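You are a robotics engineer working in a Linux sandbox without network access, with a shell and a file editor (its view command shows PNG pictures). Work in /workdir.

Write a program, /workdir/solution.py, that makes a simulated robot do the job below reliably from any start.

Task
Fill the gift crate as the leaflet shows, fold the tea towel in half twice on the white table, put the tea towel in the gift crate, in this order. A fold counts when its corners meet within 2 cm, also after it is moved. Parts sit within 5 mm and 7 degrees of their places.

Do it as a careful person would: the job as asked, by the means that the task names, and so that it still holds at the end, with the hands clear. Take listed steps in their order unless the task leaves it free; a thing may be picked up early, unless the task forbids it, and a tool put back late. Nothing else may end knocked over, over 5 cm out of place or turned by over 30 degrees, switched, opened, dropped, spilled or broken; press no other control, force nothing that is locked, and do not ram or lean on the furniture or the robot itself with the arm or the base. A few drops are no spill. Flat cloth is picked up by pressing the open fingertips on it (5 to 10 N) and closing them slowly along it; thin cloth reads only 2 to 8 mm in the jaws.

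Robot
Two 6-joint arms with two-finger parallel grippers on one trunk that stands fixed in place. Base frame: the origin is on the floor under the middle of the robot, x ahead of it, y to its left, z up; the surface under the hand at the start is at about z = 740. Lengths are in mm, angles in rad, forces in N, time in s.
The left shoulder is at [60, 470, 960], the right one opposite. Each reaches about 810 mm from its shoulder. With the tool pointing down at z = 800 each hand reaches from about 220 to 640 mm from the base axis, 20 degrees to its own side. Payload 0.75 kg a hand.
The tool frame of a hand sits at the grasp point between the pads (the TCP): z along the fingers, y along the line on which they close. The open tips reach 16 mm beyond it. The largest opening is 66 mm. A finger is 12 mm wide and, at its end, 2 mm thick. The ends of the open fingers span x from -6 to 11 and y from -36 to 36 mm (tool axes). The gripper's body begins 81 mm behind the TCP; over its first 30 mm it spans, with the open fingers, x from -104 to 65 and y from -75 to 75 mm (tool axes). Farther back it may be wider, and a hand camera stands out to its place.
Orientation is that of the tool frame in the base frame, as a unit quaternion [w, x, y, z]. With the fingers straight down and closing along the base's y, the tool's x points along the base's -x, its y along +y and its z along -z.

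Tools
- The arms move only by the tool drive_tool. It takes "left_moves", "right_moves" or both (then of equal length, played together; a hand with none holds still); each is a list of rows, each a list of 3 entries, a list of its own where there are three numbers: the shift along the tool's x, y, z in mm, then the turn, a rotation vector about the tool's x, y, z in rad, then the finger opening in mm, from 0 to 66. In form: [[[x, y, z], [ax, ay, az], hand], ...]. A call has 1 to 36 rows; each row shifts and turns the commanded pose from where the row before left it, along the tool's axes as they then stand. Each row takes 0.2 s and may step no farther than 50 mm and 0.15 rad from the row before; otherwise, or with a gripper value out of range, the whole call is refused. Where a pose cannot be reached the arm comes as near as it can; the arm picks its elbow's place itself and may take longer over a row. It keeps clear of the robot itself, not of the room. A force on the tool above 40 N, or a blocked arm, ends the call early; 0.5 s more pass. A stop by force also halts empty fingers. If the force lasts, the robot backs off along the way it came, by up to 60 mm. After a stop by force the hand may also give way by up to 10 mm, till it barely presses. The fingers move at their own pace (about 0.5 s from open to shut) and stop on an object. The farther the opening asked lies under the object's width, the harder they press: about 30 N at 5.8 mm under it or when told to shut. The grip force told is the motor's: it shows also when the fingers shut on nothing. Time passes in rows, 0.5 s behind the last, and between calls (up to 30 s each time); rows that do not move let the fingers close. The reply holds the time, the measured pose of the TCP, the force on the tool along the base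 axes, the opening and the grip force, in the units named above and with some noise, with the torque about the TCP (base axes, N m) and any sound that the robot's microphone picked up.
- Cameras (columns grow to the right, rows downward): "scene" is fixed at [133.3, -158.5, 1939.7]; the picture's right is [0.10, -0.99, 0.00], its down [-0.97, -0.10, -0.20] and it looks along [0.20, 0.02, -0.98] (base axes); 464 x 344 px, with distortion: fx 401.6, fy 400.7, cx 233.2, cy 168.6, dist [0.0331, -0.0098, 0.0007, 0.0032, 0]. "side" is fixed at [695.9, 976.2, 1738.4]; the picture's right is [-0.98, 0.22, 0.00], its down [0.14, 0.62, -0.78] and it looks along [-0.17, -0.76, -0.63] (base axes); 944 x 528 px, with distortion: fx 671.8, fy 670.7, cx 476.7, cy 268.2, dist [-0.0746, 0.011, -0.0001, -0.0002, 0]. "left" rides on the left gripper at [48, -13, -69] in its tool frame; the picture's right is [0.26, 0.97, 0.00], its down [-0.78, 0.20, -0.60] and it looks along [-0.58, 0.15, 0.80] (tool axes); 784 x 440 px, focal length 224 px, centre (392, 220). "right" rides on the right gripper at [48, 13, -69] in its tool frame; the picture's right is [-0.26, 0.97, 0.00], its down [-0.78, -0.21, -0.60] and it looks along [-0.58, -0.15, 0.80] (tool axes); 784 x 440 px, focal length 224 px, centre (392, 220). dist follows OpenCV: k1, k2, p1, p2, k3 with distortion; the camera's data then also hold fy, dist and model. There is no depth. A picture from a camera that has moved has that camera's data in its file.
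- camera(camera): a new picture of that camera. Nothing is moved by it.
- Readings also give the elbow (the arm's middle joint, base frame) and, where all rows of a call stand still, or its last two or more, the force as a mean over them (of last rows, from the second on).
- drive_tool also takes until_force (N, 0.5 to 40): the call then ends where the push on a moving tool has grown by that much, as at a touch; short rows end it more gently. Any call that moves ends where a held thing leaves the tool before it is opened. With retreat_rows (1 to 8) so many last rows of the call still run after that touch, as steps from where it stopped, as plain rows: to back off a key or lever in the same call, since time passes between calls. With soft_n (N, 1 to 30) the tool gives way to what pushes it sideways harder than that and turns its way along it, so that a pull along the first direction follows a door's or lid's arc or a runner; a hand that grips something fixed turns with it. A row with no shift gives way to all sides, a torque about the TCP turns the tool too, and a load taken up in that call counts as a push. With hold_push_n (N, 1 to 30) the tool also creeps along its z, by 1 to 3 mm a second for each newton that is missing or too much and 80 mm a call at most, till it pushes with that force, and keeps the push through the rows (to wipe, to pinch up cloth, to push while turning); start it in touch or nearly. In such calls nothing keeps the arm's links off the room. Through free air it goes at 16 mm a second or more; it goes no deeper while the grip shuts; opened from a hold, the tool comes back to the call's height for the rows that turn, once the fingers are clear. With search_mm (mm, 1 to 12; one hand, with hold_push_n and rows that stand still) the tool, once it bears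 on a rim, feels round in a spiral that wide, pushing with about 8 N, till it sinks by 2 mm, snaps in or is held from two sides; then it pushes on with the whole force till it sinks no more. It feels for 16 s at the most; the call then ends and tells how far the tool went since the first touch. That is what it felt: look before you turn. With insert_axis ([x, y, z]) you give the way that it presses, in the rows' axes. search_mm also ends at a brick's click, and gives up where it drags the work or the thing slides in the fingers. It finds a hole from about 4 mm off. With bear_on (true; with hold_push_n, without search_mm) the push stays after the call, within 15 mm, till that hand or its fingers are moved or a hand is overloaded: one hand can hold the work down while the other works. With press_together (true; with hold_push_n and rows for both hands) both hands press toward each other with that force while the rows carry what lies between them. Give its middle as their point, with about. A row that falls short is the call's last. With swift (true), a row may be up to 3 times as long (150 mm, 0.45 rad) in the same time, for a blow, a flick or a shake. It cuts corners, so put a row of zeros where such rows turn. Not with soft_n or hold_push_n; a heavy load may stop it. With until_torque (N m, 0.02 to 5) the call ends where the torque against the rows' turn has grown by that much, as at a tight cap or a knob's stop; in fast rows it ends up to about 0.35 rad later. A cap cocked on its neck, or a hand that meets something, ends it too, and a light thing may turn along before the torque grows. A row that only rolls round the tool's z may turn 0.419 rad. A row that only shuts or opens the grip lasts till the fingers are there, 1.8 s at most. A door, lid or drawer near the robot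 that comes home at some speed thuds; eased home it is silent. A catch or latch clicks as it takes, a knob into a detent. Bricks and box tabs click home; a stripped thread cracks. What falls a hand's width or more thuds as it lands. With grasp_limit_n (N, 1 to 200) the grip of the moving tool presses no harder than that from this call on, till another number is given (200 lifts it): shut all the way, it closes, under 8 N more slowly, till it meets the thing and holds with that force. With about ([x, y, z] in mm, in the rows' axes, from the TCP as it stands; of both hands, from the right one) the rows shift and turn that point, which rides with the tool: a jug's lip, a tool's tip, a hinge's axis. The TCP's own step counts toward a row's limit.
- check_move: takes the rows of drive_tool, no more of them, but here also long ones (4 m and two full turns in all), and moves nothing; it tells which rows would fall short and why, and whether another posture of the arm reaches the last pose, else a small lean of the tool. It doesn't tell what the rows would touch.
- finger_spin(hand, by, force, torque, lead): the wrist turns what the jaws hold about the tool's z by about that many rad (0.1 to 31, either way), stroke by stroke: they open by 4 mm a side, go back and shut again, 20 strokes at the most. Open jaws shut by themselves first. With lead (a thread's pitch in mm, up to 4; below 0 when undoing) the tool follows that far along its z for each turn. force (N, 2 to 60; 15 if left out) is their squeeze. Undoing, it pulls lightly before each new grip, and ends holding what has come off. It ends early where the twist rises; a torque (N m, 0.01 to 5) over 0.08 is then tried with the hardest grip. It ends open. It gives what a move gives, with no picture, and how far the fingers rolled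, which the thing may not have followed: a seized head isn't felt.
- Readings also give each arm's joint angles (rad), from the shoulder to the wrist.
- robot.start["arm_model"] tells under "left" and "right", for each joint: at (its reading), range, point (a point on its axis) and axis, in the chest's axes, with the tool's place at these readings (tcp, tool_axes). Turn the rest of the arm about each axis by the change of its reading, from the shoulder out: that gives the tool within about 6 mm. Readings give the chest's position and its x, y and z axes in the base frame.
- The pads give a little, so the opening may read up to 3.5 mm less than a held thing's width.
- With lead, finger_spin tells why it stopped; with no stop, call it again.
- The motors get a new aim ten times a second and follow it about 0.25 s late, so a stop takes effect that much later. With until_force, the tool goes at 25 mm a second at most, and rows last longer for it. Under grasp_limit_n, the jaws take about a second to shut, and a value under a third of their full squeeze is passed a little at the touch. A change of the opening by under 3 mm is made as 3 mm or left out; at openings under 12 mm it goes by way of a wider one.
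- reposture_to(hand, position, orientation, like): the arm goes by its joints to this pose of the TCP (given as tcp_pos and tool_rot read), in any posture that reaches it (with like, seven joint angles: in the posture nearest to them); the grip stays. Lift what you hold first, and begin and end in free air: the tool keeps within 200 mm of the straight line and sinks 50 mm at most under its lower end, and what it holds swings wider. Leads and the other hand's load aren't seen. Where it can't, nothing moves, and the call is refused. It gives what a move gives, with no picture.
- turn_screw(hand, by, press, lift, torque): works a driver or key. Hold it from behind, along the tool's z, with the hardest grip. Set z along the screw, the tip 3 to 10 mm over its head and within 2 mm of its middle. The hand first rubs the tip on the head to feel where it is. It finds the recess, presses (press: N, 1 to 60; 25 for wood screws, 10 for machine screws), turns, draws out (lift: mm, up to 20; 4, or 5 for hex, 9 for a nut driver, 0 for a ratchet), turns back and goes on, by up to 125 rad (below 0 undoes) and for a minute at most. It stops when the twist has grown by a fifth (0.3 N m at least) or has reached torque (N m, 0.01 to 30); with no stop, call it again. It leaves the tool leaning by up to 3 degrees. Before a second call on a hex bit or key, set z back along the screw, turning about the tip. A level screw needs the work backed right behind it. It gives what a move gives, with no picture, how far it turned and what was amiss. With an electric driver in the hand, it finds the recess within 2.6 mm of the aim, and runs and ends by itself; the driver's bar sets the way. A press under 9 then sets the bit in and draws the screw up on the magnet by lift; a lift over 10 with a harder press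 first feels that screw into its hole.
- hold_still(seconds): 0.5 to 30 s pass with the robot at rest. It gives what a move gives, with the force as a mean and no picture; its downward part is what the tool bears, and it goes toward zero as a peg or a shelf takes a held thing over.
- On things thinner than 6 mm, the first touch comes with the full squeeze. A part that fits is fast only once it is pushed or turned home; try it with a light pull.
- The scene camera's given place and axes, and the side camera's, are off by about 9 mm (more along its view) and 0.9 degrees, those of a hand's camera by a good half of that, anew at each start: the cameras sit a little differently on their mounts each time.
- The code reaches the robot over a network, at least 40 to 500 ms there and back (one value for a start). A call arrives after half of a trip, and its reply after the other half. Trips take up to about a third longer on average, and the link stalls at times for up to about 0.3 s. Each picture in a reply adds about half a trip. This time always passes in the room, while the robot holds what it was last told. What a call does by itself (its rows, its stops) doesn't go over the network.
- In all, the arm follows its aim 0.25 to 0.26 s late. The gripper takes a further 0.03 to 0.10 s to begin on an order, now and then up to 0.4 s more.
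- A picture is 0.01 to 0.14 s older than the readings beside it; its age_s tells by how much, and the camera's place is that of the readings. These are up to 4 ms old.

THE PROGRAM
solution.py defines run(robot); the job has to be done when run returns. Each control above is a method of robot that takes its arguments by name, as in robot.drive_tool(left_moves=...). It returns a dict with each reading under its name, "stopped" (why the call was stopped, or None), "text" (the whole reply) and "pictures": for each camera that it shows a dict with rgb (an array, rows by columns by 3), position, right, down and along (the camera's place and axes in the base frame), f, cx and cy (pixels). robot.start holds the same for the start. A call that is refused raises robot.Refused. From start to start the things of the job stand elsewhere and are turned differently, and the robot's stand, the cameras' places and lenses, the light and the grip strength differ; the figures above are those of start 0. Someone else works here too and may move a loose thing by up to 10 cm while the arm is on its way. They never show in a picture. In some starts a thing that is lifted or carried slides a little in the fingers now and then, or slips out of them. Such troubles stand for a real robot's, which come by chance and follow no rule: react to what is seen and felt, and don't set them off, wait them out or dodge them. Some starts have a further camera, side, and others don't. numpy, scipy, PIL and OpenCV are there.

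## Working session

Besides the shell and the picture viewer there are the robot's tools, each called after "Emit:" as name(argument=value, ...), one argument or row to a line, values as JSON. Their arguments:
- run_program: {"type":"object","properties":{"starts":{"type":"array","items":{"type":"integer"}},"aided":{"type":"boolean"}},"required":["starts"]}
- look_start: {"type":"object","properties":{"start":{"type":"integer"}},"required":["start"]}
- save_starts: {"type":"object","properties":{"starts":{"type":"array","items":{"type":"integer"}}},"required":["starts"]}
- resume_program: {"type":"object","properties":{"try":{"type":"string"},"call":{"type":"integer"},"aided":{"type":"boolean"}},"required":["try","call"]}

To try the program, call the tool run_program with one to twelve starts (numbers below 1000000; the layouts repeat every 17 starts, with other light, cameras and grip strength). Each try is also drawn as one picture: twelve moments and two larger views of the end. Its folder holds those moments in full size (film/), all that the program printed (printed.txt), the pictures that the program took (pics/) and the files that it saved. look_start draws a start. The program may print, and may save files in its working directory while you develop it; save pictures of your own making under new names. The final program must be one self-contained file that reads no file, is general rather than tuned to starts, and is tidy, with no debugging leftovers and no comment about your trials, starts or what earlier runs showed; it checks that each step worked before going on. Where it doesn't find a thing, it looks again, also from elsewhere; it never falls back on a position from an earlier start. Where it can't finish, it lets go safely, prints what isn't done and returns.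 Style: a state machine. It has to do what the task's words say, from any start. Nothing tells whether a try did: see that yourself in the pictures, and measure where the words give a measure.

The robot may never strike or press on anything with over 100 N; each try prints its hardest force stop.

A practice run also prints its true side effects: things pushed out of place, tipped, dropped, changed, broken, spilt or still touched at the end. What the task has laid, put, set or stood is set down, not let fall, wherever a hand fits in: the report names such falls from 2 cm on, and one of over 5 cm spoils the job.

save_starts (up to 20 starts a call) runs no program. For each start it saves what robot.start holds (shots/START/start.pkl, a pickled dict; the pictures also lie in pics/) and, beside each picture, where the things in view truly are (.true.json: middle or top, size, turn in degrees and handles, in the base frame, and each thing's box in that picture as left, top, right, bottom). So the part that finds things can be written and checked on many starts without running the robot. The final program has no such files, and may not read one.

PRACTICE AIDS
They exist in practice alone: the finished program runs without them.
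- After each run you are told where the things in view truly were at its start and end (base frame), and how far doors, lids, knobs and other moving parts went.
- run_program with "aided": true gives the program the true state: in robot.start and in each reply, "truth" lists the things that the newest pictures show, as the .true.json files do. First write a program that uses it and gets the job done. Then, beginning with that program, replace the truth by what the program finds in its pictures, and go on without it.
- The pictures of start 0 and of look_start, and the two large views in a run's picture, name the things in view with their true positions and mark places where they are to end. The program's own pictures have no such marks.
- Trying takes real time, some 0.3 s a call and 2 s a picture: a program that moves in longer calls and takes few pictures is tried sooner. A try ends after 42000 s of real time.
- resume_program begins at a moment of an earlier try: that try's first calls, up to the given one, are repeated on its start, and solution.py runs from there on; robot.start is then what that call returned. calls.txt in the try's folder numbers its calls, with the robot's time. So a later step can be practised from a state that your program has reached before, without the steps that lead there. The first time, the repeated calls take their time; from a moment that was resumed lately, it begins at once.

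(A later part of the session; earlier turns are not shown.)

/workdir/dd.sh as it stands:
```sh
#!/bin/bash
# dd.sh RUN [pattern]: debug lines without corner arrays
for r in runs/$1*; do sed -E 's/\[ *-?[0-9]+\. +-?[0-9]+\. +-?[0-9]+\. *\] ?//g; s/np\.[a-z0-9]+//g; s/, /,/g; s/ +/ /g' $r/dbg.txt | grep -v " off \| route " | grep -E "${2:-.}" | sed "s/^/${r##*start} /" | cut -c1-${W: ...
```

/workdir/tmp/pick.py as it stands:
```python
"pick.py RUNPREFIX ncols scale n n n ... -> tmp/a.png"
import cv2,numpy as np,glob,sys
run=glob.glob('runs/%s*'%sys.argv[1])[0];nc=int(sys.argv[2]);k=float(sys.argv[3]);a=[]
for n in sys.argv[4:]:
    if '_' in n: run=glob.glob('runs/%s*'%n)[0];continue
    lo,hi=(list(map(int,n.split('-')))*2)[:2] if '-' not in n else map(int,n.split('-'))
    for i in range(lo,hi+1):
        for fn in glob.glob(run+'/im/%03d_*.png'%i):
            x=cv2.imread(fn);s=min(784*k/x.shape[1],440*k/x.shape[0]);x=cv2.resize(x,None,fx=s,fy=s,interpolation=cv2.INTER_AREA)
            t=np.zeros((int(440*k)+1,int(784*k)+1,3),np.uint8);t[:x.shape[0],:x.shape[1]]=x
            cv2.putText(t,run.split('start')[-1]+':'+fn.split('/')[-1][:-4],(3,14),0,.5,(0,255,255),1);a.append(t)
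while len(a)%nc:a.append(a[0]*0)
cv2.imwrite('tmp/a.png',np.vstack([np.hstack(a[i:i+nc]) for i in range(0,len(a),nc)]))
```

```bash
cd /workdir && cat src/g_bench.py && cat tmp/fake.py
```

```text
# --------------------------------------------------------------------------
# The bench: what stands where, and moving and looking among it
# --------------------------------------------------------------------------

WORK_AREA, CELL = ((190, -680), (810, 520)), 3.0
FLOOR = floor_plan(*WORK_AREA, CELL, TABLE)


def near(T, reach):
    return T[:2, 3] - reach, T[:2, 3] + reach


def at_floor(grid, points):
    """The values under points of a grid that is laid out like FLOOR."""
    return sample(grid, (np.asarray(points) - FLOOR[0, 0])[:, 1::-1] / CELL)


def standing(T, z=TABLE):
    return level(at_height(T[:3, 3], z), heading(T[:3, 0]))


def table_edges(view):
    """Where the white table ends toward the robot, and on the left."""
    light = np.nan_to_num(view.read(view.shades.min(-1), FLOOR), nan=-3)
    x, y = FLOOR[:, 0, 0], FLOOR[0, :, 1]
    along_x = np.percentile(light[:, abs(y) < 330], 70, axis=1)
    along_y = np.percentile(light[abs(x - 460) < 150], 70, axis=0)
    rise, fall = (ndimage.gaussian_filter1d(np.exp(profile), 2, order=1) for profile in (along_x, along_y))
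    return x[(rise * (x < 340)).argmax()], y[(fall * (y > 250)).argmin()]


class Bench(Rig):
    def __init__(self, robot):
        super().__init__(robot)
        self.parts = leaflet_parts()
        self.marks = {}  # model: landmark, for the things that stand still
        self.fixtures = {}  # model: pose, for the holder, the leaflet and the block
        self.heap = []  # the room that the crumpled towel takes up, as an obstacle
        self.edges = None  # the table's near x and its left y

    @property
    def crate(self):
        return self.marks[CRATE].pose

    def other(self, arm):
        return self.left if arm is self.right else self.right

    def nearest(self, point):
        return self.left if point[1] > 0 else self.right

    def resting(self, model, T):
        """The pose near T in which a thing stands or lies on the table or the crate's floor; T if it leans on something."""
        middle = model.middle
        ground = TABLE + Crate.FLOOR * (abs(apply(inv(self.crate) @ T, middle)[:2]).max() < Crate.INNER)
        flat = level(at_height(apply(T, middle), ground), heading(T[:3, 2]) + math.pi / 2) @ model.lying
        for still in (standing(T, ground), flat):
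            if still[:3, 2] @ T[:3, 2] > 0.98 and norm(apply(still, middle) - apply(T, middle)) < 7:
                return still
        return T

    def forget(self, part):
        """The part, with its stand, no longer serves as a landmark."""
        self.marks = {model: mark for model, mark in self.marks.items() if part.model not in model.members}

    def load(self, arm):
        return next((part for part in self.parts if part.arm is arm), None)

    def things(self, without=None):
        """The rigid things on the table, each with its pose."""
        found = list(self.fixtures.items())
        found += [(part.model, part.pose) for part in self.parts
                  if part.pose is not None and part is not without and not part.packed]
        if CRATE in self.marks:
            found += [(CRATE, self.crate)] + [(part.model, self.crate @ part.home) for part in self.parts if part.packed]
        return found

    def obstacles(self, without=None):
        return [(ROOM, pose(-5 * UP))] + self.things(without)

    def surroundings(self, arm):
        """All that an arm has to pass: the obstacles, the towel, and the other arm with its load."""
        other = self.other(arm)
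        found, load = self.obstacles() + [(hand(round(other.width)), other.pose)], self.load(other)
        found += [(Solid(other.parts()[-2]), pose())] + self.heap
        return found + ([] if load is None else [(load.model, other.pose @ load.in_hand)])

    def free_space(self, things):
        """For each point of FLOOR, how far it is from these things and from the table's edges."""
        free = ((FLOOR[..., 0] > self.edges[0]) & (FLOOR[..., 1] < self.edges[1])).astype(np.uint8)
        for solid, T in things:
            cells = (apply(T, solid.points) - FLOOR[0, 0])[:, 1::-1] / CELL
            cv2.fillConvexPoly(free, cv2.convexHull(cells.round().astype(np.int32)), 0)
        return ndimage.distance_transform_edt(free) * CELL

    def way(self, arm, T, opening=None):
        return route(arm, T, arm.opening if opening is None else opening, self.load(arm), self.surroundings(arm))

    def go(self, arm, T, opening=None):
        self.move(self.way(arm, T, opening))

    def aside(self, arm):
        """The way to a place where the arm covers nothing; with a load it stays over the table."""
        place = (280, 690 * arm.outward, 990) if self.load(arm) is None else (360, 435 * arm.outward - 135, 920)
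        return self.way(arm, pose(place, downward(0.3 * arm.outward)))

    def park(self):
        self.move(*map(self.aside, self.arms))

    def make_way(self, arm, T, reach):
        if norm(arm.pose[:3, 3] - T[:3, 3]) < reach:
            self.move(self.aside(arm))

    def squeeze(self, arm, opening):
        self.move(Path(arm).open(opening).wait(1))

    def withdraw(self, arm, d, step=12.0):
        """Go straight by d, as far as that is in reach."""
        self.move(Path(arm).line(reachable(arm, arm.goal, d), step))

    def peek(self, arm, point, distance, yaw=0.0, lean=0.25):
        self.go(arm, gaze(arm, point, distance, yaw, lean), OPEN)
        return self.look(arm)

    def mark(self, model, view, fit):
        self.marks[model] = self.survey.landmark(fit.pose)
        self.sighted(view, self.marks[model], fit)

    def recognise(self, view, model, shift=4.0, turn=0.015):
        """Look for a standing thing where it was, and learn from it. Tells whether it shows there."""
        pivot = None if view.arm is None else pose(view.arm.pose[:3, 3])
        fit = model.fit(view, self.marks[model].pose, shift, turn, pivot)
        seen = fit.merit > 0.5 and fit.used.mean() > (0.15 if model is CRATE else 0.5)
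        dbg('  rec', view.arm and view.arm.side, model.colour, len(model.parts), fit.count, fit.merit, g6(fit.x)) if fit.count else 0  # DEV
        if seen:
            self.sighted(view, self.marks[model], fit)
        return seen

    def observe(self, view, first=None):
        """Learn from all the standing things in a view, beginning with one that may be far off."""
        if view.arm is not None and view.arm.width > 50:
            self.seat_camera(view)
        if first is None or self.recognise(view, first, 7.0, 0.035):
            for model in [model for model in self.marks if model is not first]:
                self.recognise(view, model)

    def views(self, last=None):
        """Views to look for a thing in, each with its area: where it was last, then from above, then from all around."""
        if last is not None:
            yield self.peek(self.nearest(last[:3, 3]), at_height(last[:3, 3], TABLE), 330), near(last, 150)
        self.park()
        yield self.look(), WORK_AREA
        spots = [vec(x, y, TABLE) for x in (620, 380) for y in (330, 110, -110, -330, -550)]
        for spot in spots if last is None else sorted(spots, key=lambda spot: norm(spot - last[:3, 3])):
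            seeker = self.nearest(spot)
            self.move(self.aside(self.other(seeker)))
            yield self.peek(seeker, spot, 380), near(pose(spot), 230)

    def search(self, find):
        """The first view that shows a thing, and the fit in it."""
        for view, area in self.views():
            fit = find(view, *area)
            dbg('  search', view.arm and view.arm.side, fit and fit.merit, fit and fit.pose[:3, 3])  # DEV
            if fit is not None:
                return view, fit
        raise Trouble("it is nowhere to be seen")

    def acquire(self, arm, model, find, distance):
        """First sight of a landmark by a hand whose camera may still be off by some degrees."""
        place = self.marks[model].pose
        for yaw, lean in ((0, 0.1), (0.5, 0.3), (-0.5, 0.3)):
            view = self.peek(arm, place[:3, 3], distance, yaw, lean)
            rough = find(view, *near(place, 90))
            guesses = [place]
            if rough is not None:
                turn = wrap(heading(rough.pose[:3, 0]) - heading(place[:3, 0]), math.pi / 2)
                guesses.append(level(rough.pose[:3, 3], heading(place[:3, 0]) + turn))
            fit = max((model.fit(view, guess, shift, 0.05, pose(pivot[:3, 3])) for guess in guesses
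                       for shift, pivot in ((18, arm.pose), (10, guess))), key=lambda fit: fit.merit)
            dbg('  acquire', arm.side, rough and rough.merit, fit.count, fit.merit, g6(fit.x))  # DEV
            if fit.merit > 0.45 and fit.used.mean() > 0.4:
                return view, fit
        raise Trouble("the hand's camera does not show it")

    def locate_crate(self):
        """Find the crate and which way it faces, and calibrate the right arm on it."""
        def weigh(view, fit):
            pivot = None if view.arm is None else pose(view.arm.pose[:3, 3])
            first = fit.pose @ QUARTERS[-round(heading((inv(mark.first) @ fit.pose)[:3, 0]) / (math.pi / 2))]
            fits = [CRATE.fit(view, first @ turn, 2, 0.008, pivot) for turn in QUARTERS]
            best = max(fits, key=lambda fit: fit.merit)
            dbg('  crate', fit.count, [round(f.merit, 2) for f in fits], g6(fit.x))  # DEV
            if best.merit > 0.5:
                self.sighted(view, mark, best)
            merits[:] += [fit.merit for fit in fits]
            mark.turn = QUARTERS[merits.argmax()]
        self.marks.pop(CRATE, None)
        view, fit = self.search(find_crate)
        mark, merits = self.survey.landmark(fit.pose), np.zeros(4)
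        self.marks[CRATE] = mark
        weigh(view, fit)
        weigh(*self.acquire(self.right, CRATE, find_crate, 330))
        for distance, yaw, lean in ((280, 0.7, 0.5), (250, 1.6, 0.1), (250, -0.6, -0.1), (220, -1.5, 0.5)):
            view = self.peek(self.right, self.crate[:3, 3], distance, yaw, lean)
            self.seat_camera(view)
            weigh(view, CRATE.fit(view, self.crate, 7, 0.035, pose(self.right.pose[:3, 3])))

    def follow_crate(self):
        """See from above whether the crate has been moved."""
        self.park()
        view, before = self.masked(self.look()), self.crate
        fit = find_crate(view, *near(before, 130))
        if fit is not None:
            turned = min((fit.pose @ turn for turn in QUARTERS), key=lambda T: norm(gap(before, T)[3:]))
            dbg('  follow', g6(gap(before, turned)))  # DEV
            if norm(gap(before, turned) * (1, 1, 0, 0, 0, 150)) > 8:
                self.mark(CRATE, view, CRATE.fit(view, standing(turned), (4, 4, 1), 0.012))

    def masked(self, view, without=None, models=()):
        """The view with all the parts hidden that are packed or held, and the things of some models."""
        view = copy.copy(view)
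        placed = [apply(T, piece) for model, T in self.things() if model in models for piece in model.parts]
        for part in self.parts:
            if part is not without and (part.packed or part.arm is not None):
                T = self.crate @ part.home if part.packed else part.arm.pose @ part.in_hand
                placed += [apply(T, piece) for piece in part.model.parts]
        view.hidden = view.hidden | view.cover(placed, 1 if models else 3)
        return view

    def towel_pixels(self, view):
        """The largest patches of red checks in a view, as a mask."""
        jars = view.cover([apply(T, model.points) for model, T in self.things() if model in JARS.values()], 3)
        red = (view.shades @ vec(1, -1.8, 0.8) > 0.11) & (view.shades[..., 0] > -1.9) & (view.hidden | jars == 0)
        labels, count = ndimage.label(red, np.ones((3, 3)))
        sizes = np.r_[0, np.bincount(labels.ravel())[1:]]
        return (ndimage.binary_fill_holes((sizes > max(150, sizes.max() / 6))[labels]) > view.hidden).astype(np.uint8)

    def towel_points(self, view, area=WORK_AREA, cell=CELL, z=TABLE + 2):
        """The points of a level grid that the towel covers."""
        plan = floor_plan(*area, cell, z)
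        return plan[sample(255 * self.towel_pixels(view), view.project(plan)) > 127]

    def look_at_crate(self, arm):
        """A view of the crate, in which it lies exactly where it is thought to stand. Follows it if it has slid."""
        view = self.look(arm)
        bare = self.masked(view)
        fit = CRATE.fit(bare, self.crate, (4, 4, 2), 0.012, pose(arm.pose[:3, 3]))
        dbg('  crate', arm.side, fit.count, fit.merit, g6(fit.x))  # DEV
        if fit.count >= 15 and fit.score > 0.38:
            if arm is self.right and (norm(fit.x[:2]) > 2.5 or abs(fit.x[5]) > 0.012):
                self.mark(CRATE, bare, fit)
            else:
                self.sighted(bare, self.marks[CRATE], fit)
            view.T = bare.T if arm is self.right else self.crate @ inv(fit.pose) @ bare.T
        elif fit.count >= 15 and arm is self.right:
            raise Trouble("the crate is not where it was")
        return view

    def check_load(self, part, *views):
        """Make sure that the hand still holds the part, and measure how."""
        arm = part.arm
        if not part.grip.fits(arm.width):
            raise Trouble("it is not in the fingers")
        grip = part.grip.tool @ PADS
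        slip = gap(PADS, part.in_hand @ grip) * (1, 0, 1, 0, 1, 0)  # it can move only in the plane of the pads
        belief = Belief(arm.pose @ nudged(PADS, slip) @ inv(grip), (2, 0.6, 2), (0.015, 0.05, 0.015), arm.pose @ PADS)
        for view in views or [self.look(arm)]:
            fit = part.model.refit(self.masked(view, part), belief, self.crate if views else None)
            dbg('  load', view.arm.side, part.name, arm.width, fit.count, fit.merit, g6(fit.x), 'err', err(part, fit.pose), rel_err(self, part, fit.pose))  # DEV
            if fit.merit > 0.35 + 0.35 * ramp(norm(fit.x[3:]), 0.06, 0.14):
                belief = fit
        part.in_hand = inv(arm.pose) @ belief.pose
"dry run of the whole job against a kinematic stand-in (no pictures): tests planning and code paths"
exec(open('exp/v2.py').read()); exec(open('exp/dev.py').read())
import time,traceback,sys,os
LAY=pickle.load(open('tmp/lay.pkl','rb'));LF=pickle.load(open('tmp/leaf.pkl','rb'))
LF[1]=dict(centre=(779,146,873),yaw=-90);LF[10]=dict(centre=(737,65,873),yaw=-87)
V='-v' in sys.argv
def dbg(*a):
    if a[0]=='TROUBLE': print('   ',[(x.name,x.lineno) for x in traceback.extract_tb(a[2].__traceback__)][1:4])
    if V or a[0] in (os.environ.get('SHOW','').split(',')) or a[0] in ('TROUBLE','trail','site','set aside','slide','block to','unreachable','HIT','  scoop'): print('  ',*a)
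def checkpoint(j): dbg('==',j.state.name)
gaps=seat_err=stack=lambda *a:0
class F: pass
class RB:
    Refused=type("R",(Exception,),{})
    truth={}
    def camera(s,camera): pass
import os
if os.environ.get('EXP'): exec(open(os.environ['EXP']).read())
def go(s):
    global LOG,own
    LOG=r=RB();r.start,th=load(0);job=Job(r);b=job.bench;l=LAY[s];th=load(s)[1];r.truth={'tea towel':0};r.rows=0
    def run(*paths,**o):
        n=max((len(p.rows) for p in paths),default=0);r.rows+=n+4;worst=99
        for i in range(n):
            for p in paths:
                if not p.rows: continue
                a=p.arm;old=a.command;a.command,a.opening,a.aim,a.trim,a.play=p.rows[min(i,len(p.rows)-1)];a.joints=a.aim;a.reading=a.links(a.aim)[2]
                g=gap(old,a.command);assert norm(g[:3])<150 and norm(g[3:])<.45,g
                a.width=max(a.opening,r.w.get(a,8 if job.state.name in('MAKE_ROOM','RETURN_CRATE') else 2))
                c=clearance(hand(round(a.width)),a.pose,b.things(job.packer.part)+[(hand(round(b.other(a).width)),b.other(a).pose),(ROOM,pose(-12*UP))],5)
                worst=min(worst,c)
                if c<0 and V: print('     hit',a.side,i,n,round(c),a.pose[:3,3].round(),[k for k,o in enumerate(b.things(job.packer.part)+[(hand(round(b.other(a).width)),b.other(a).pose)]) if clearance(hand(round(a.width)),a.pose,[o],5)<0])
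        if worst<-3.5: dbg('HIT',job.state.name,round(worst),job.packer.part and job.packer.part.name)
    r.w={};b.run=run
    def look(arm=None,alone=False):
        v=F();v.arm=arm;v.hidden=0;v.cover=lambda *a:0;return v
    b.look=look;b.check_load=b.look_at_crate=b.follow_crate=lambda *a:None
    ci=job.packer.close_in
    def close_in(arm,part,grip,*a): r.w[arm]=grip.width;return ci(arm,part,grip,*a)
    job.packer.close_in=close_in;job.packer.sight=lambda arm,part,belief,m:belief
    pd=job.packer.put_down
    def put_down(*a): pd(*a);r.w={}
    job.packer.put_down=put_down
    def cp(*a): r.w={};return True
    job.packer.seated=cp;job.packer.sighting=lambda *a:(0,0)
    b.marks[CRATE]=b.survey.landmark(l['C']);t=LF[s];b.fixtures={HOLDER:l['H'],LEAFLET:level(at_height(t['centre'],740),(t['yaw']+90)*DEG)@pose((-96,0,0)),BLOCK:l['B']}
    t=th['white table_top']['top'];b.edges=(t[0]-310,t[1]+445);c=np.array(th['tea towel']['corners']);c[:,2]=740;b.heap=[(Solid(np.vstack([c,(c+c.mean(0))/2+55*UP])),pose())]
    for p in b.parts: p.pose=l['B']@IN_BLOCK if p.name=='divider' else l['H']@IN_HOLDER[p.name] if p.name in IN_HOLDER else l[p.name]
    f=job.folder
    def patch(v):
        n=job.state.name;S=f.site
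        if n=='LIFT_TOWEL': return np.vstack([c,c*.9+.1*c.mean(0)])
        if n=='TAKE_EDGE': return np.array([S+(5,35,0),S+(5,140,0)])
        if n=='SECOND_FOLD' and f.yaws: X=tips(b.left)[0]+215;return np.array([(X,S[1],740),(X,S[1]+100,740)])
        if n=='SPREAD': return np.array([S+(5,0,0),S+(5,100,0)])
        if n=='STOW': return np.array([k.tip+75*EX for k in f.corners])
        return np.array([k.tip+d*EX for k in f.corners for d in (0,210 if n=='FIRST_FOLD' else 150)])
    f.patch=patch;b.towel_points=lambda v,area=None,*a,**k:np.zeros((1,3)) if area is None else np.tile(np.r_[np.mean(area,0),745],(400,1))
    def own(): return np.zeros((1,3))
    f.corner_in=lambda v,e,r=0:(e,True)
    f.lowest_in=lambda a,g:((a.pose@a.seat)[:3,3],tips(b.other(a))+(30,-20,-(380+10*(s%8))))
    job.state=State.NEXT_PART
    if '-t' in sys.argv:
        for p in b.parts: p.packed=True
    if '-l' in sys.argv:
        rng=np.random.default_rng(s);np0=job.packer.next_part;job.make_room=lambda:State.DONE
        def nxt():
            st=np0();p=job.packer.part
            while p is not None:
                T=level((rng.uniform(290,620),rng.uniform(-450,-0) if 'jar' in p.name else rng.uniform(-300,330),740),rng.uniform(0,6.28))@p.model.lying
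                if at_floor(b.free_space(b.things(p)+b.heap),apply(T,p.model.points)).min()>3: p.pose=T;print('  >',p.name,apply(T,p.model.high*UP/2)[:2].round(),round(heading(T[:3,2])/DEG),round(time.time()-t0));break
            return st
        job.packer.next_part=nxt
        def resc(): p=job.packer.part;p.arm=None;p.packed=True;r.w={};job.mishaps.clear();[setattr(a,'width',66) for a in b.arms];return State.NEXT_PART
        job.packer.rescue_part=resc
    b.park();t0=time.time()
    try: job.run()
    except Exception: print(traceback.format_exc(limit=-3))
    print(s,job.state.name,'sim',r.rows//5,'cpu',round(time.time()-t0),flush=True)
for s in [int(a) for a in sys.argv[1:] if a[0]!='-'] or range(17): go(s)
```

```bash
cd /workdir && cat src/d_rig.py | sed -n 60,210p && sed -n 120,217p src/c_arm.py
```

```text
        for fact in self.facts:
            index = np.concatenate([self.slots[owner] for owner in fact["owners"]])
            fresh = fact["at"] is None
            if fresh or abs(x[index] - fact["at"]).max() > 0.4:
                self.linearise(fact, index, x[index])
            miss = fact["value"] + fact["slope"] @ (x[index] - fact["at"])
            weight = 0.1 if fresh else 1 / (1 + miss @ miss / 25)
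            normal[np.ix_(index, index)] += weight * fact["slope"].T @ fact["slope"]
            pull[index] -= weight * fact["slope"].T @ miss
        x = (x + np.linalg.solve(normal, pull)) * self.spread
        for owner, index in self.slots.items():
            owner.error = x[index]


def whitener(info, vague, noise):
    """The matrix that scales a miss to unit variance; the rows of `noise` are further errors of a fit."""
    covariance = np.linalg.inv(info + np.diag(vague ** -2.0)) + noise.T @ noise
    return np.linalg.inv(np.linalg.cholesky(covariance))


# --------------------------------------------------------------------------
# The robot: moving and looking in true coordinates
# --------------------------------------------------------------------------

class Trouble(Exception):
    """A step did not work."""


class Rig:
    def __init__(self, robot):
        self.robot = robot
        self.survey, self.tints = Survey(), collections.defaultdict(list)
        self.left, self.right = self.arms = [Arm(side, robot.start) for side in ("left", "right")]
        self.scene = self.survey.register(Unknown(6), SCENE_SPREAD)
        for arm in self.arms:
            self.survey.register(arm, ARM_SPREAD)
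            self.anchor(arm)
            self.seat_camera(self.view(arm, robot.start["pictures"][arm.side]), 1.0)

    def anchor(self, arm):
        """The fingertips lie within some millimetres of where they are read."""
        q, tip = arm.joints, arm.reading[:3, 3]
        self.survey.add([arm], lambda error: (apply(arm.deviation(q, error), tip) - tip) / 5)

    def seat_camera(self, view, scale=0.3):
        """Learn from the fingers in a picture how the hand's camera sits."""
        arm = view.arm
        seat = arm.camera
        outline = np.concatenate([pieces(a, b, 5) for a, b in FINGER_EDGES])
        one, other = fingers([outline], arm.width)
        edges = np.concatenate([one, other[:, ::-1]])
        fit = EdgeFit(View(view.picture, seat), lambda x: apply(seat @ inv(nudged(seat, x)), edges),
                      LIGHTER, ARM_SPREAD[11:] * scale, contrast=0.1)
        if fit.share > 0.5:
            found = nudged(seat, fit.x)
            scaled = whitener(3 * fit.info, 10 * ARM_SPREAD[11:], np.diag(0.03 * ARM_SPREAD[11:]))
            self.survey.add([arm], lambda error: scaled @ gap(found, nudged(arm.seat, error[11:])))

    def view(self, arm, picture, alone=False):
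        view = View(picture, tints=self.tints[arm])
        told = view.T
        view.arm, view.picture = arm, picture
        if arm is None:
            view.owner, view.placed = self.scene, lambda error: nudged(told, error)
        else:
            q, reading = arm.joints, told @ inv(arm.seat)
            view.owner = arm
            view.placed = lambda error: arm.deviation(q, error) @ reading @ nudged(arm.seat, error[11:])
            arm.reading = reading
        view.T = view.placed(view.owner.error)
        for other in [arm] if alone else self.arms:
            view.hidden |= view.cover(other.parts()[:4 if other is arm else None], 1 if arm is None else 2)
        return view

    def look(self, arm=None, alone=False):
        """A new picture from an arm's camera, or from the scene camera; `alone` if the other arm hides nothing."""
        name = "scene" if arm is None else arm.side
        return self.view(arm, self.robot.camera(camera=name)["pictures"][name], alone)

    def sighted(self, view, mark, fit):
        """Tell the survey that a rigid fit in this view shows the landmark."""
        blur = np.r_[(fit.pose[:3, 3] - view.eye) * 0.8 / fit.size, 0, 0, 0]
        scaled = whitener(fit.info, np.r_[50, 50, 50, 0.3, 0.3, 0.3], np.vstack([np.diag(SIGHTING_NOISE), blur]))
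        quarters = round(heading((inv(mark.first) @ fit.pose)[:3, 0]) / (math.pi / 2))
        before, after = inv(fit.pivot) @ view.T, level((0, 0, 0), quarters * math.pi / 2) @ inv(fit.pose) @ fit.pivot
        placed = view.placed

        def residual(camera_error, mark_error):
            return scaled @ gap(np.eye(4), before @ inv(placed(camera_error)) @ mark.placed(mark_error) @ after)
        self.survey.add([view.owner, mark], residual)
        corrected = view.placed(view.owner.error)
        fit.pose, view.T = corrected @ inv(view.T) @ fit.pose, corrected

    def run(self, *paths, **options):
        """Play paths together. Returns None, or why they were stopped; the paths then keep the rows that are left."""
        paths = [path for path in paths if path.rows]
        total = max((len(path.rows) for path in paths), default=0)
        for first in range(0, total, 36):
            moves, swift, states = {}, False, {}
            for path in paths:
                rows = [path.rows[min(i, len(path.rows) - 1)] for i in range(first, min(first + 36, total))]
                steps = [inv(before) @ row[0] for before, row in zip([path.arm.command] + [row[0] for row in rows], rows)]
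                steps = [(step[:3, 3], rotvec(step[:3, :3])) for step in steps]
                swift |= any(norm(shift) > 49.9 or norm(turn) > 0.149 for shift, turn in steps)
                moves[path.arm.side + "_moves"] = [[np.round(shift, 4).tolist(), np.round(turn, 6).tolist(), row[1]]
                                                   for (shift, turn), row in zip(steps, rows)]
                states[path.arm] = rows[-1]
            reply = self.robot.drive_tool(**moves, **options, **({"swift": True} if swift else {}))
            for arm, state in states.items():
                arm.command, arm.opening, arm.aim, arm.trim, arm.play = state
            for arm in self.arms:
                arm.read(reply)
            if reply["stopped"]:
                dbg('STOP', reply["stopped"])  # DEV
                row = re.search(r"row (\d+)", reply["stopped"])
                for path in paths:
                    path.arm.rest()
                    path.rows = path.rows[first + (int(row[1]) - 1 if row else 36):] or path.rows[-1:]
                return reply["stopped"]
            if "out of reach" in reply["text"]:
                dbg('STOP', re.search(".*out of reach.*", reply["text"])[0])  # DEV
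                for path in paths:
                    path.arm.rest()
                    with contextlib.suppress(self.robot.Refused):
                        self.align(path.arm)
                if any(norm(gap(path.end, path.arm.pose)[:3]) > 20 for path in paths):
                    return "it is out of reach"
        return None

    def align(self, arm):
        """Send the arm to where it is by an absolute pose, so that its commanded pose is known."""
        x, y, z, w = Rotation.from_matrix(arm.reading[:3, :3]).as_quat()
        like = np.insert(arm.joints * arm.signs, 2, 0)
        reply = self.robot.reposture_to(hand=arm.side, position=arm.reading[:3, 3].tolist(),
                                        orientation=[w, x, y, z], like=like.tolist())
        arm.rest()
        arm.read(reply)

    def settle(self, *arms, within=1.5, tries=2):
        """Make up for sag and friction until the arms stand at their goals."""
        for _ in range(tries):
            dbg('   off', *[g6(gap(arm.goal, arm.pose)) for arm in arms])  # DEV
            astray = [arm for arm in arms if norm(gap(arm.pose, arm.goal) * (1, 1, 0.5, 50, 50, 100)) > within]
            if not astray:
                return
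            self.move(*(Path(arm).correct().wait(1) for arm in astray))

    def move(self, *paths, **options):
        stopped = self.run(*paths, **options)
        if stopped:
            raise Trouble(stopped)
        pace = np.ones(math.ceil(effort / step + 0.01))
        pace = np.r_[0.4, pace, 0.4] if eased else pace
        return [at(s) for s in pace.cumsum() / pace.sum()]

    @property
    def pose(self):
        return self.deviation(self.joints, self.error) @ self.reading

    @property
    def goal(self):
        """The true pose that the arm was last sent to."""
        return self.pose_at(self.aim)

    @property
    def camera(self):
        return nudged(self.seat, self.error[11:])

    def parts(self):
        """Convex parts of the whole arm as it stands."""
        elbow, wrist, _ = self.links(self.joints)
        cube, T = box((-36,) * 3, (36,) * 3), self.pose
        return ([apply(T, part) for part in fingers(FINGER_PARTS, self.width) + PALM_PARTS]
                + [np.vstack([elbow + cube, end + cube]) for end in (wrist, self.shoulder)])


def fingers(shapes, width):
    """Shapes of one finger, placed for both fingers at an opening."""
    return [(np.array(shape) + EY * width / 2) * (1, side, 1) for side in (-1, 1) for shape in shapes]


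@functools.lru_cache(None)
def hand(opening):
    return Solid(*fingers(FINGER_PARTS, opening), *PALM_PARTS)


class Path:
    """Rows for one arm, given as true poses. Each joint is led by as much as its friction holds it back."""

    def __init__(self, arm):
        self.arm, self.rows = arm, []
        self.end, self.opening = arm.goal, arm.opening
        self.trim, self.play, self.wanted = arm.trim, arm.play, arm.aim + arm.trim

    def add(self, T):
        arm = self.arm
        aim = arm.joints_for(T)
        self.play = np.clip(self.play + (aim + self.trim - self.wanted) / 0.0008, -1, 1)
        self.end, self.wanted = T, aim + self.trim
        stretch = norm((T[:3, 3] - 100 * T[:3, 2] - arm.shoulder)[:2]) / 500
        lead = self.play * (FRICTION + stretch * STRETCH_FRICTION) - stretch * STRETCH_SAG
        self.rows.append((arm.links(self.wanted + lead)[2], self.opening, aim, self.trim, self.play))
        return self

    def correct(self, gain=1.0, height=True):
        """Make up for what the arm stands off its goal; with height false, only sideways."""
        arm = self.arm
        goal = arm.goal if height else pose(at_height(arm.goal[:3, 3], arm.pose[2, 3]), arm.goal[:3, :3])
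        self.trim = np.clip(self.trim + gain * (arm.joints_for(goal) - arm.joints_for(arm.pose)), -0.05, 0.05)
        return self

    def open(self, opening):
        """Set the opening for the rows that follow."""
        self.opening = float(np.clip(opening, 0, OPEN))
        return self

    def wait(self, rows):
        for _ in range(rows):
            self.add(self.end)
        return self

    def line(self, T, step=40.0, rows=None):
        """Straight to T, at most `step` mm a row. A correction fades on the way."""
        first, way = self.end, gap(self.end, T)
        rows = rows or math.ceil(max(norm(way[:3]) / step, norm(way[3:]) / min(0.13, step / 150), 1))
        for i in range(rows):
            self.trim = self.trim * (1 - 0.8 * ramp(norm(way[:3]), 70, 130)) ** (1 / rows)
            self.add(nudged(first, way * (i + 1) / rows))
        return self

    def glide(self, T, point, rows):
        """To T with a point of the tool going straight, and the joints turning about evenly."""
        q0, q1, begin, end = *map(self.arm.joints_for, (self.end, T)), apply(self.end, point), apply(T, point)
        for s in np.arange(1, rows + 1) / rows:
            turned = self.arm.pose_at(q0 + (q1 - q0) * s)
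            self.trim = self.trim * (1 - 0.8 * ramp(norm(end - begin), 70, 130)) ** (1 / rows)
            self.add(shifted(turned, begin + (end - begin) * s - apply(turned, point)))
        return self

    def by(self, d, step=40.0):
        return self.line(shifted(self.end, d), step)

    def swing(self, T, step=100.0):
        """To T with all joints turning evenly."""
        track, trim = self.arm.between(self.end, T, step, eased=True), self.trim
        for i, place in enumerate(track, 1):
            self.trim = trim * (1 - i / len(track))
            self.add(place)
        return self
```

```bash
cd /workdir && grep -n "State =" -A5 src/*.py; W=260 ./dd.sh 059 | tail -40; sed -n 1,60p src/c_arm.py
```

```text
src/h_fill.py:7:State = enum.Enum("State", "SURVEY NEXT_PART FIND_PART PICK CARRY HAND_OVER SET_ASIDE PLACE CHECK_PART RESCUE_PART "
src/h_fill.py-8-                           "MAKE_ROOM LIFT_TOWEL TAKE_DIAGONAL TAKE_EDGE SPREAD TAKE_END FIRST_FOLD TURN_TOWEL "
src/h_fill.py-9-                           "SECOND_FOLD TAKE_FOLDED STOW RESCUE_TOWEL INSPECT RETURN_CRATE DONE")
src/h_fill.py-10-HOPS = [(0, 0), (2.7, 0), (2.7, 180), (2.7, 65), (2.7, -115), (2.7, -65), (2.7, 115), (5, 0), (5, 180)]  # mm, degrees
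src/h_fill.py-11-
src/h_fill.py-12-
178 [11 531s] aim ('right',array([316., 62.,744.]),91,21)
178 [15 538s] pressed (5.5,26.7,array([-7., 2., 0.]),10) 
178 [18 542s] lifted [5.0] 
178 [19 542s] PINCHED [65.9,5.0] [ 0. 0.4 -0.9] [ 1. -3. -2.3] (291,0,2) (282,3,3) (39,-12,54) (31,-12,32) left (-9,2,1) right (8,0,22)
178 [21 546s] strain 1.21 1.26 29.62 -1.76 24.22 [ 0.01 -0.89 -0.46]
178 [24 548s] LIFTED [65.9,5.0] [-0.1 1.1 -1.8] [ 1.4 -1.1 0.4] (291,0,2) (282,3,3) (54,-17,81) (52,-7,58) left (-9,2,1) right (2,-10,23)
178 [27 552s] LOWERED [65.9,5.0] [ 1.5 -0.2 -1.1] [ 1.6 -0.3 1.7] (291,0,2) (282,3,3) (27,-18,53) (25,-7,27) left (-9,2,1) right (2,-11,26)
178 [29 554s] DROPPED [65.9,18.1] [ 0. -1.5 -1.5] [ 1.2 -0. -1.3] (291,0,2) (282,3,3) (3,-10,1) (25,7,1) left (-9,2,1) right (-22,-17,0)
178 [31 559s] CLAMPED [2.3,18.1] [ 2. -0.3 -1.7] [ 0.1 -1.2 -0.4] (291,0,2) (282,3,3) (-9,-6,20) (0,1,20) left (-9,2,1) right (-9,-7,0)
178 [33 560s] clamp [ 27.36 -30.25 -0. ] 1546 true [ 35.8 -20.5 3.6] [ 27.7 -26. 7.8]
178 [33 560s] aim ('right',array([318.,-59.,743.]),91,7)
178 [37 568s] pressed (4.6,5.5,array([-6., 5.,-0.]),10) 
178 [40 571s] lifted [2.9] 
178 [41 571s] SPINE [2.3,2.9] [ 3.3 -2.8 1.6] [ 1.6 -0.2 -1.6] (290,-7,2) (281,-4,2) (-7,-7,22) (1,-2,24) left (-9,2,0) right (-8,-5,-2)
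178 [41 571s] stop -15 1.2 [-0.74 0.65 2.24 -2.17 1. 1.14] 29
178 [41 571s] stop -27.74 1.19 [-0.75 0.48 2.34 -2.18 1.08 0.44] 30
178 [43 575s] RAISED [2.1,2.9] [-0.5 0.6 -1.7] [ 0.1 1.2 -2.4] (218,-9,2) (210,-7,3) (-23,-18,144) (-20,-10,138) left (-8,2,1) right (-3,-8,6)
178 [44 575s] corner None True [493. 95.] -133 4 true 
178 [44 575s] corner None True [487. -86.] 134 7 true 
178 [44 575s] F2 dist [222,198]
178 [44 575s] stop 115 0.91 [-0.6 0.59 2.08 -1.91 1.07 -0.55] 26
178 [44 575s] stop 52 0.87 [-0.52 0.8 1.82 -1.81 1.09 -1.41] 24
178 [44 575s] stop 16 0.87 [-0.52 0.84 1.64 -1.54 0.87 -2.19] 17
178 [46 583s] corner left True [491. 99.] -136 2 true 
178 [47 583s] corner right True [488. -98.] 129 4 true 
178 [48 583s] HOVER [2.3,2.9] [-0.3 -1.2 1.7] [0.1 0.7 1.6] (-1,2,2) (-9,2,3) (-8,-17,46) (-15,-13,53) L2 (-8,0,1) L3 (-8,-19,44) L4 (-15,-15,51) max 55
178 [48 583s] stop 0 0.95 [-0.53 0.86 1.57 -1.4 0.79 -2.47] 22
178 [51 585s] corner left True [491. 100.] -134 2 true 
178 [52 585s] corner right True [490. -97.] 130 4 true 
178 [53 585s] SET [-0.36 1.06 0. ] [2.3,2.9] [-2.5 0.7 0.2] [1.3 1.2 2.1] (1,-1,2) (-5,-3,4) (6,-15,26) (0,-10,32) L2 (-6,-2,2) L3 (5,-14,24) L4 (-1,-9,30) max 31
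178 [55 588s] RIGHT OFF [2.3,30.0] [-2.8 1. -0.2] [ 1.5 -2.3 -3.8] (1,-1,2) (-5,-3,4) (5,-15,25) (0,-9,31) L2 (-6,-2,2) L3 (4,-14,23) L4 (-1,-8,29) max 30
178 [57 596s] patted 0.0 L2 (-5,-2,2) L3 (6,-13,21) L4 (0,-9,29) max 30
178 [59 599s] LEFT OFF [14.3,0.0] [-4.3 1.9 -1.1] [ 0.5 -2. -1.7] (-1,2,1) (-7,-1,3) (6,-5,8) (0,-1,11) L2 (-6,-3,2) L3 (7,-7,7) L4 (1,-3,10) max 14
178 [60 602s] aim ('left',array([455., 65.,803.]),-74,21)
178 [63 613s] patted 0.0 L2 (-5,-3,2) L3 (6,-8,7) L4 (-8,7,2) max 21
178 [65 616s] FOLDED [147. 203.] L2 (-5,-3,2) L3 (6,-8,7) L4 (-8,7,2) max 21
178 [67 619s] portrait F2 left 270 [-0.71 -0.7 -0. ]
178 [69 620s] portrait F2 left 230 [-0.71 -0.7 -0. ]
178 [71 621s] portrait F2 left 165 [-0.71 -0.7 -0. ]
178 [72 624s] == TAKE_FOLDED


# --------------------------------------------------------------------------
# The arms: kinematics, shape, and the error between reading and true pose
# --------------------------------------------------------------------------

OPEN = 66.0
TIP = vec(3, 0, 16)  # middle of the fingertips in the tool frame
PADS = pose(TIP - 6 * UP)  # where the pads bear on a rigid thing
FLANGE = np.array([[0.0, 0, 1], [0, 1, 0], [-1, 0, 0]])

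# One finger in the tool frame, y counted from its pad: straight edges and convex parts.
FINGER_EDGES = [((-2.1, 0.33, 14.7), (-23.6, 6.3, -44.7)), ((7.0, 0.1, 17.95), (-0.2, 0.0, 17.7)),
                ((14.9, 14.75, -12.0), (8.9, 2.35, 17.2)), ((8.0, 2.2, -21.9), (11.3, 4.2, -39.6)),
                ((11.5, 5.9, -50.95), (2.0, 6.2, -50.75))]
FINGER_PARTS = [
    [(8, 0, 18), (-1, 0, 18), (9, 2, 17), (-1, 2, 17), (15, 15, -12), (-12, 15, -12),
     (19, 4, -37), (20, 24, -37), (-26, 7, -50), (-26, 25, -50)],
    [(x, y, z) for x, z in ((20, -36), (28, -44), (30, -50), (19, -80), (-26, -50), (-26, -80)) for y in (5, 27)]]
# The rest of the hand: rail, housing, camera and wrist.
PALM_PARTS = [box((-32, -75, -111), (24, 75, -81)),
              [(x, y, z) for x, z in ((-104, -97), (-114, -119), (-68, -138), (-32, -134), (-32, -108))
               for y in (-25, 25)],
              box((24, -22, -92), (65, 22, -68)), box((-38, -38, -220), (38, 38, -111))]
PALM = np.vstack(PALM_PARTS)

# Joint zeros, place and tilt of the arm's foot, and the camera's seat: how far each may be off.
ARM_SPREAD = np.r_[vec(0.8, 0.7, 0.7, 2.5, 1.8, 2.5) * DEG, 7, 7, 7, vec(0.15, 0.15) * DEG,
                   3.5, 3.5, 3.5, vec(0.35, 0.35, 0.35) * DEG]
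# How far each joint trails its command, and what a stretched arm adds to that.
FRICTION = vec(2.4, 4.0, 6.6, 3.0, 4.0, 1.8) / 1000
STRETCH_FRICTION = vec(0, 9.7, 0, 0, 0, 0) / 1000
STRETCH_SAG = vec(0, 17, 11, 0, 0, 0) / 1000


class Arm:
    def __init__(self, side, start):
        model = start["arm_model"][side]
        self.side = side
        self.outward = 1 if side == "left" else -1
        self.signs = vec(-self.outward, 1, 1, -self.outward, 1, -self.outward)
        points = np.array(model["point"])
        self.shoulder = points[1] + start["chest position"]
        self.upper, self.fore = norm(points[3] - points[1]), norm(points[5] - points[3])
        self.length = norm(model["tcp"] - points[5])
        self.limits = np.delete(np.array(model["range"]), 2, 0)
        at = np.delete(model["at"], 2) * self.signs
        elbow = points[3] - points[1]
        self.crook = math.atan2(elbow @ toward(at[0]), elbow[2]) - at[1]
        self.error = np.zeros(len(ARM_SPREAD))
        self.read(start)
        self.seat = inv(self.reading) @ camera_pose(start["pictures"][side])
        self.opening = min(self.width, OPEN)
        self.rest()

    def rest(self):
        """Take it that the arm is told to stay where it is."""
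        self.command, self.aim = self.reading, self.solve(self.reading)
        self.trim, self.play = np.zeros(6), np.zeros(6)
```

```bash
cd /workdir && ls runs/059_start178/im | head -40; python tmp/pick.py 059_start178 2 0.9 23 26 28 30 32 42
```

```text
001_scene.png
008_left.png
010_right.png
018_right.png
019_scene.png
024_left.png
027_left.png
029_left.png
031_left.png
033_right.png
040_right.png
041_scene.png
043_left.png
044_scene.png
046_left.png
047_right.png
048_scene.png
051_left.png
052_right.png
053_scene.png
055_left.png
057_right.png
059_left.png
063_left.png
065_scene.png
067_left.png
069_left.png
071_left.pngTraceback (most recent call last):
  File "/workdir/tmp/pick.py", line 13, in <module>
    cv2.imwrite('tmp/a.png',np.vstack([np.hstack(a[i:i+nc]) for i in range(0,len(a),nc)]))
                            ~~~~~~~~~^^^^^^^^^^^^^^^^^^^^^^^^^^^^^^^^^^^^^^^^^^^^^^^^^^^^
    return _nx.concatenate(arrs, 0, dtype=dtype, casting=casting)
           ~~~~~~~~~~~~~~~^^^^^^^^^^^^^^^^^^^^^^^^^^^^^^^^^^^^^^^
ValueError: need at least one array to concatenate
```

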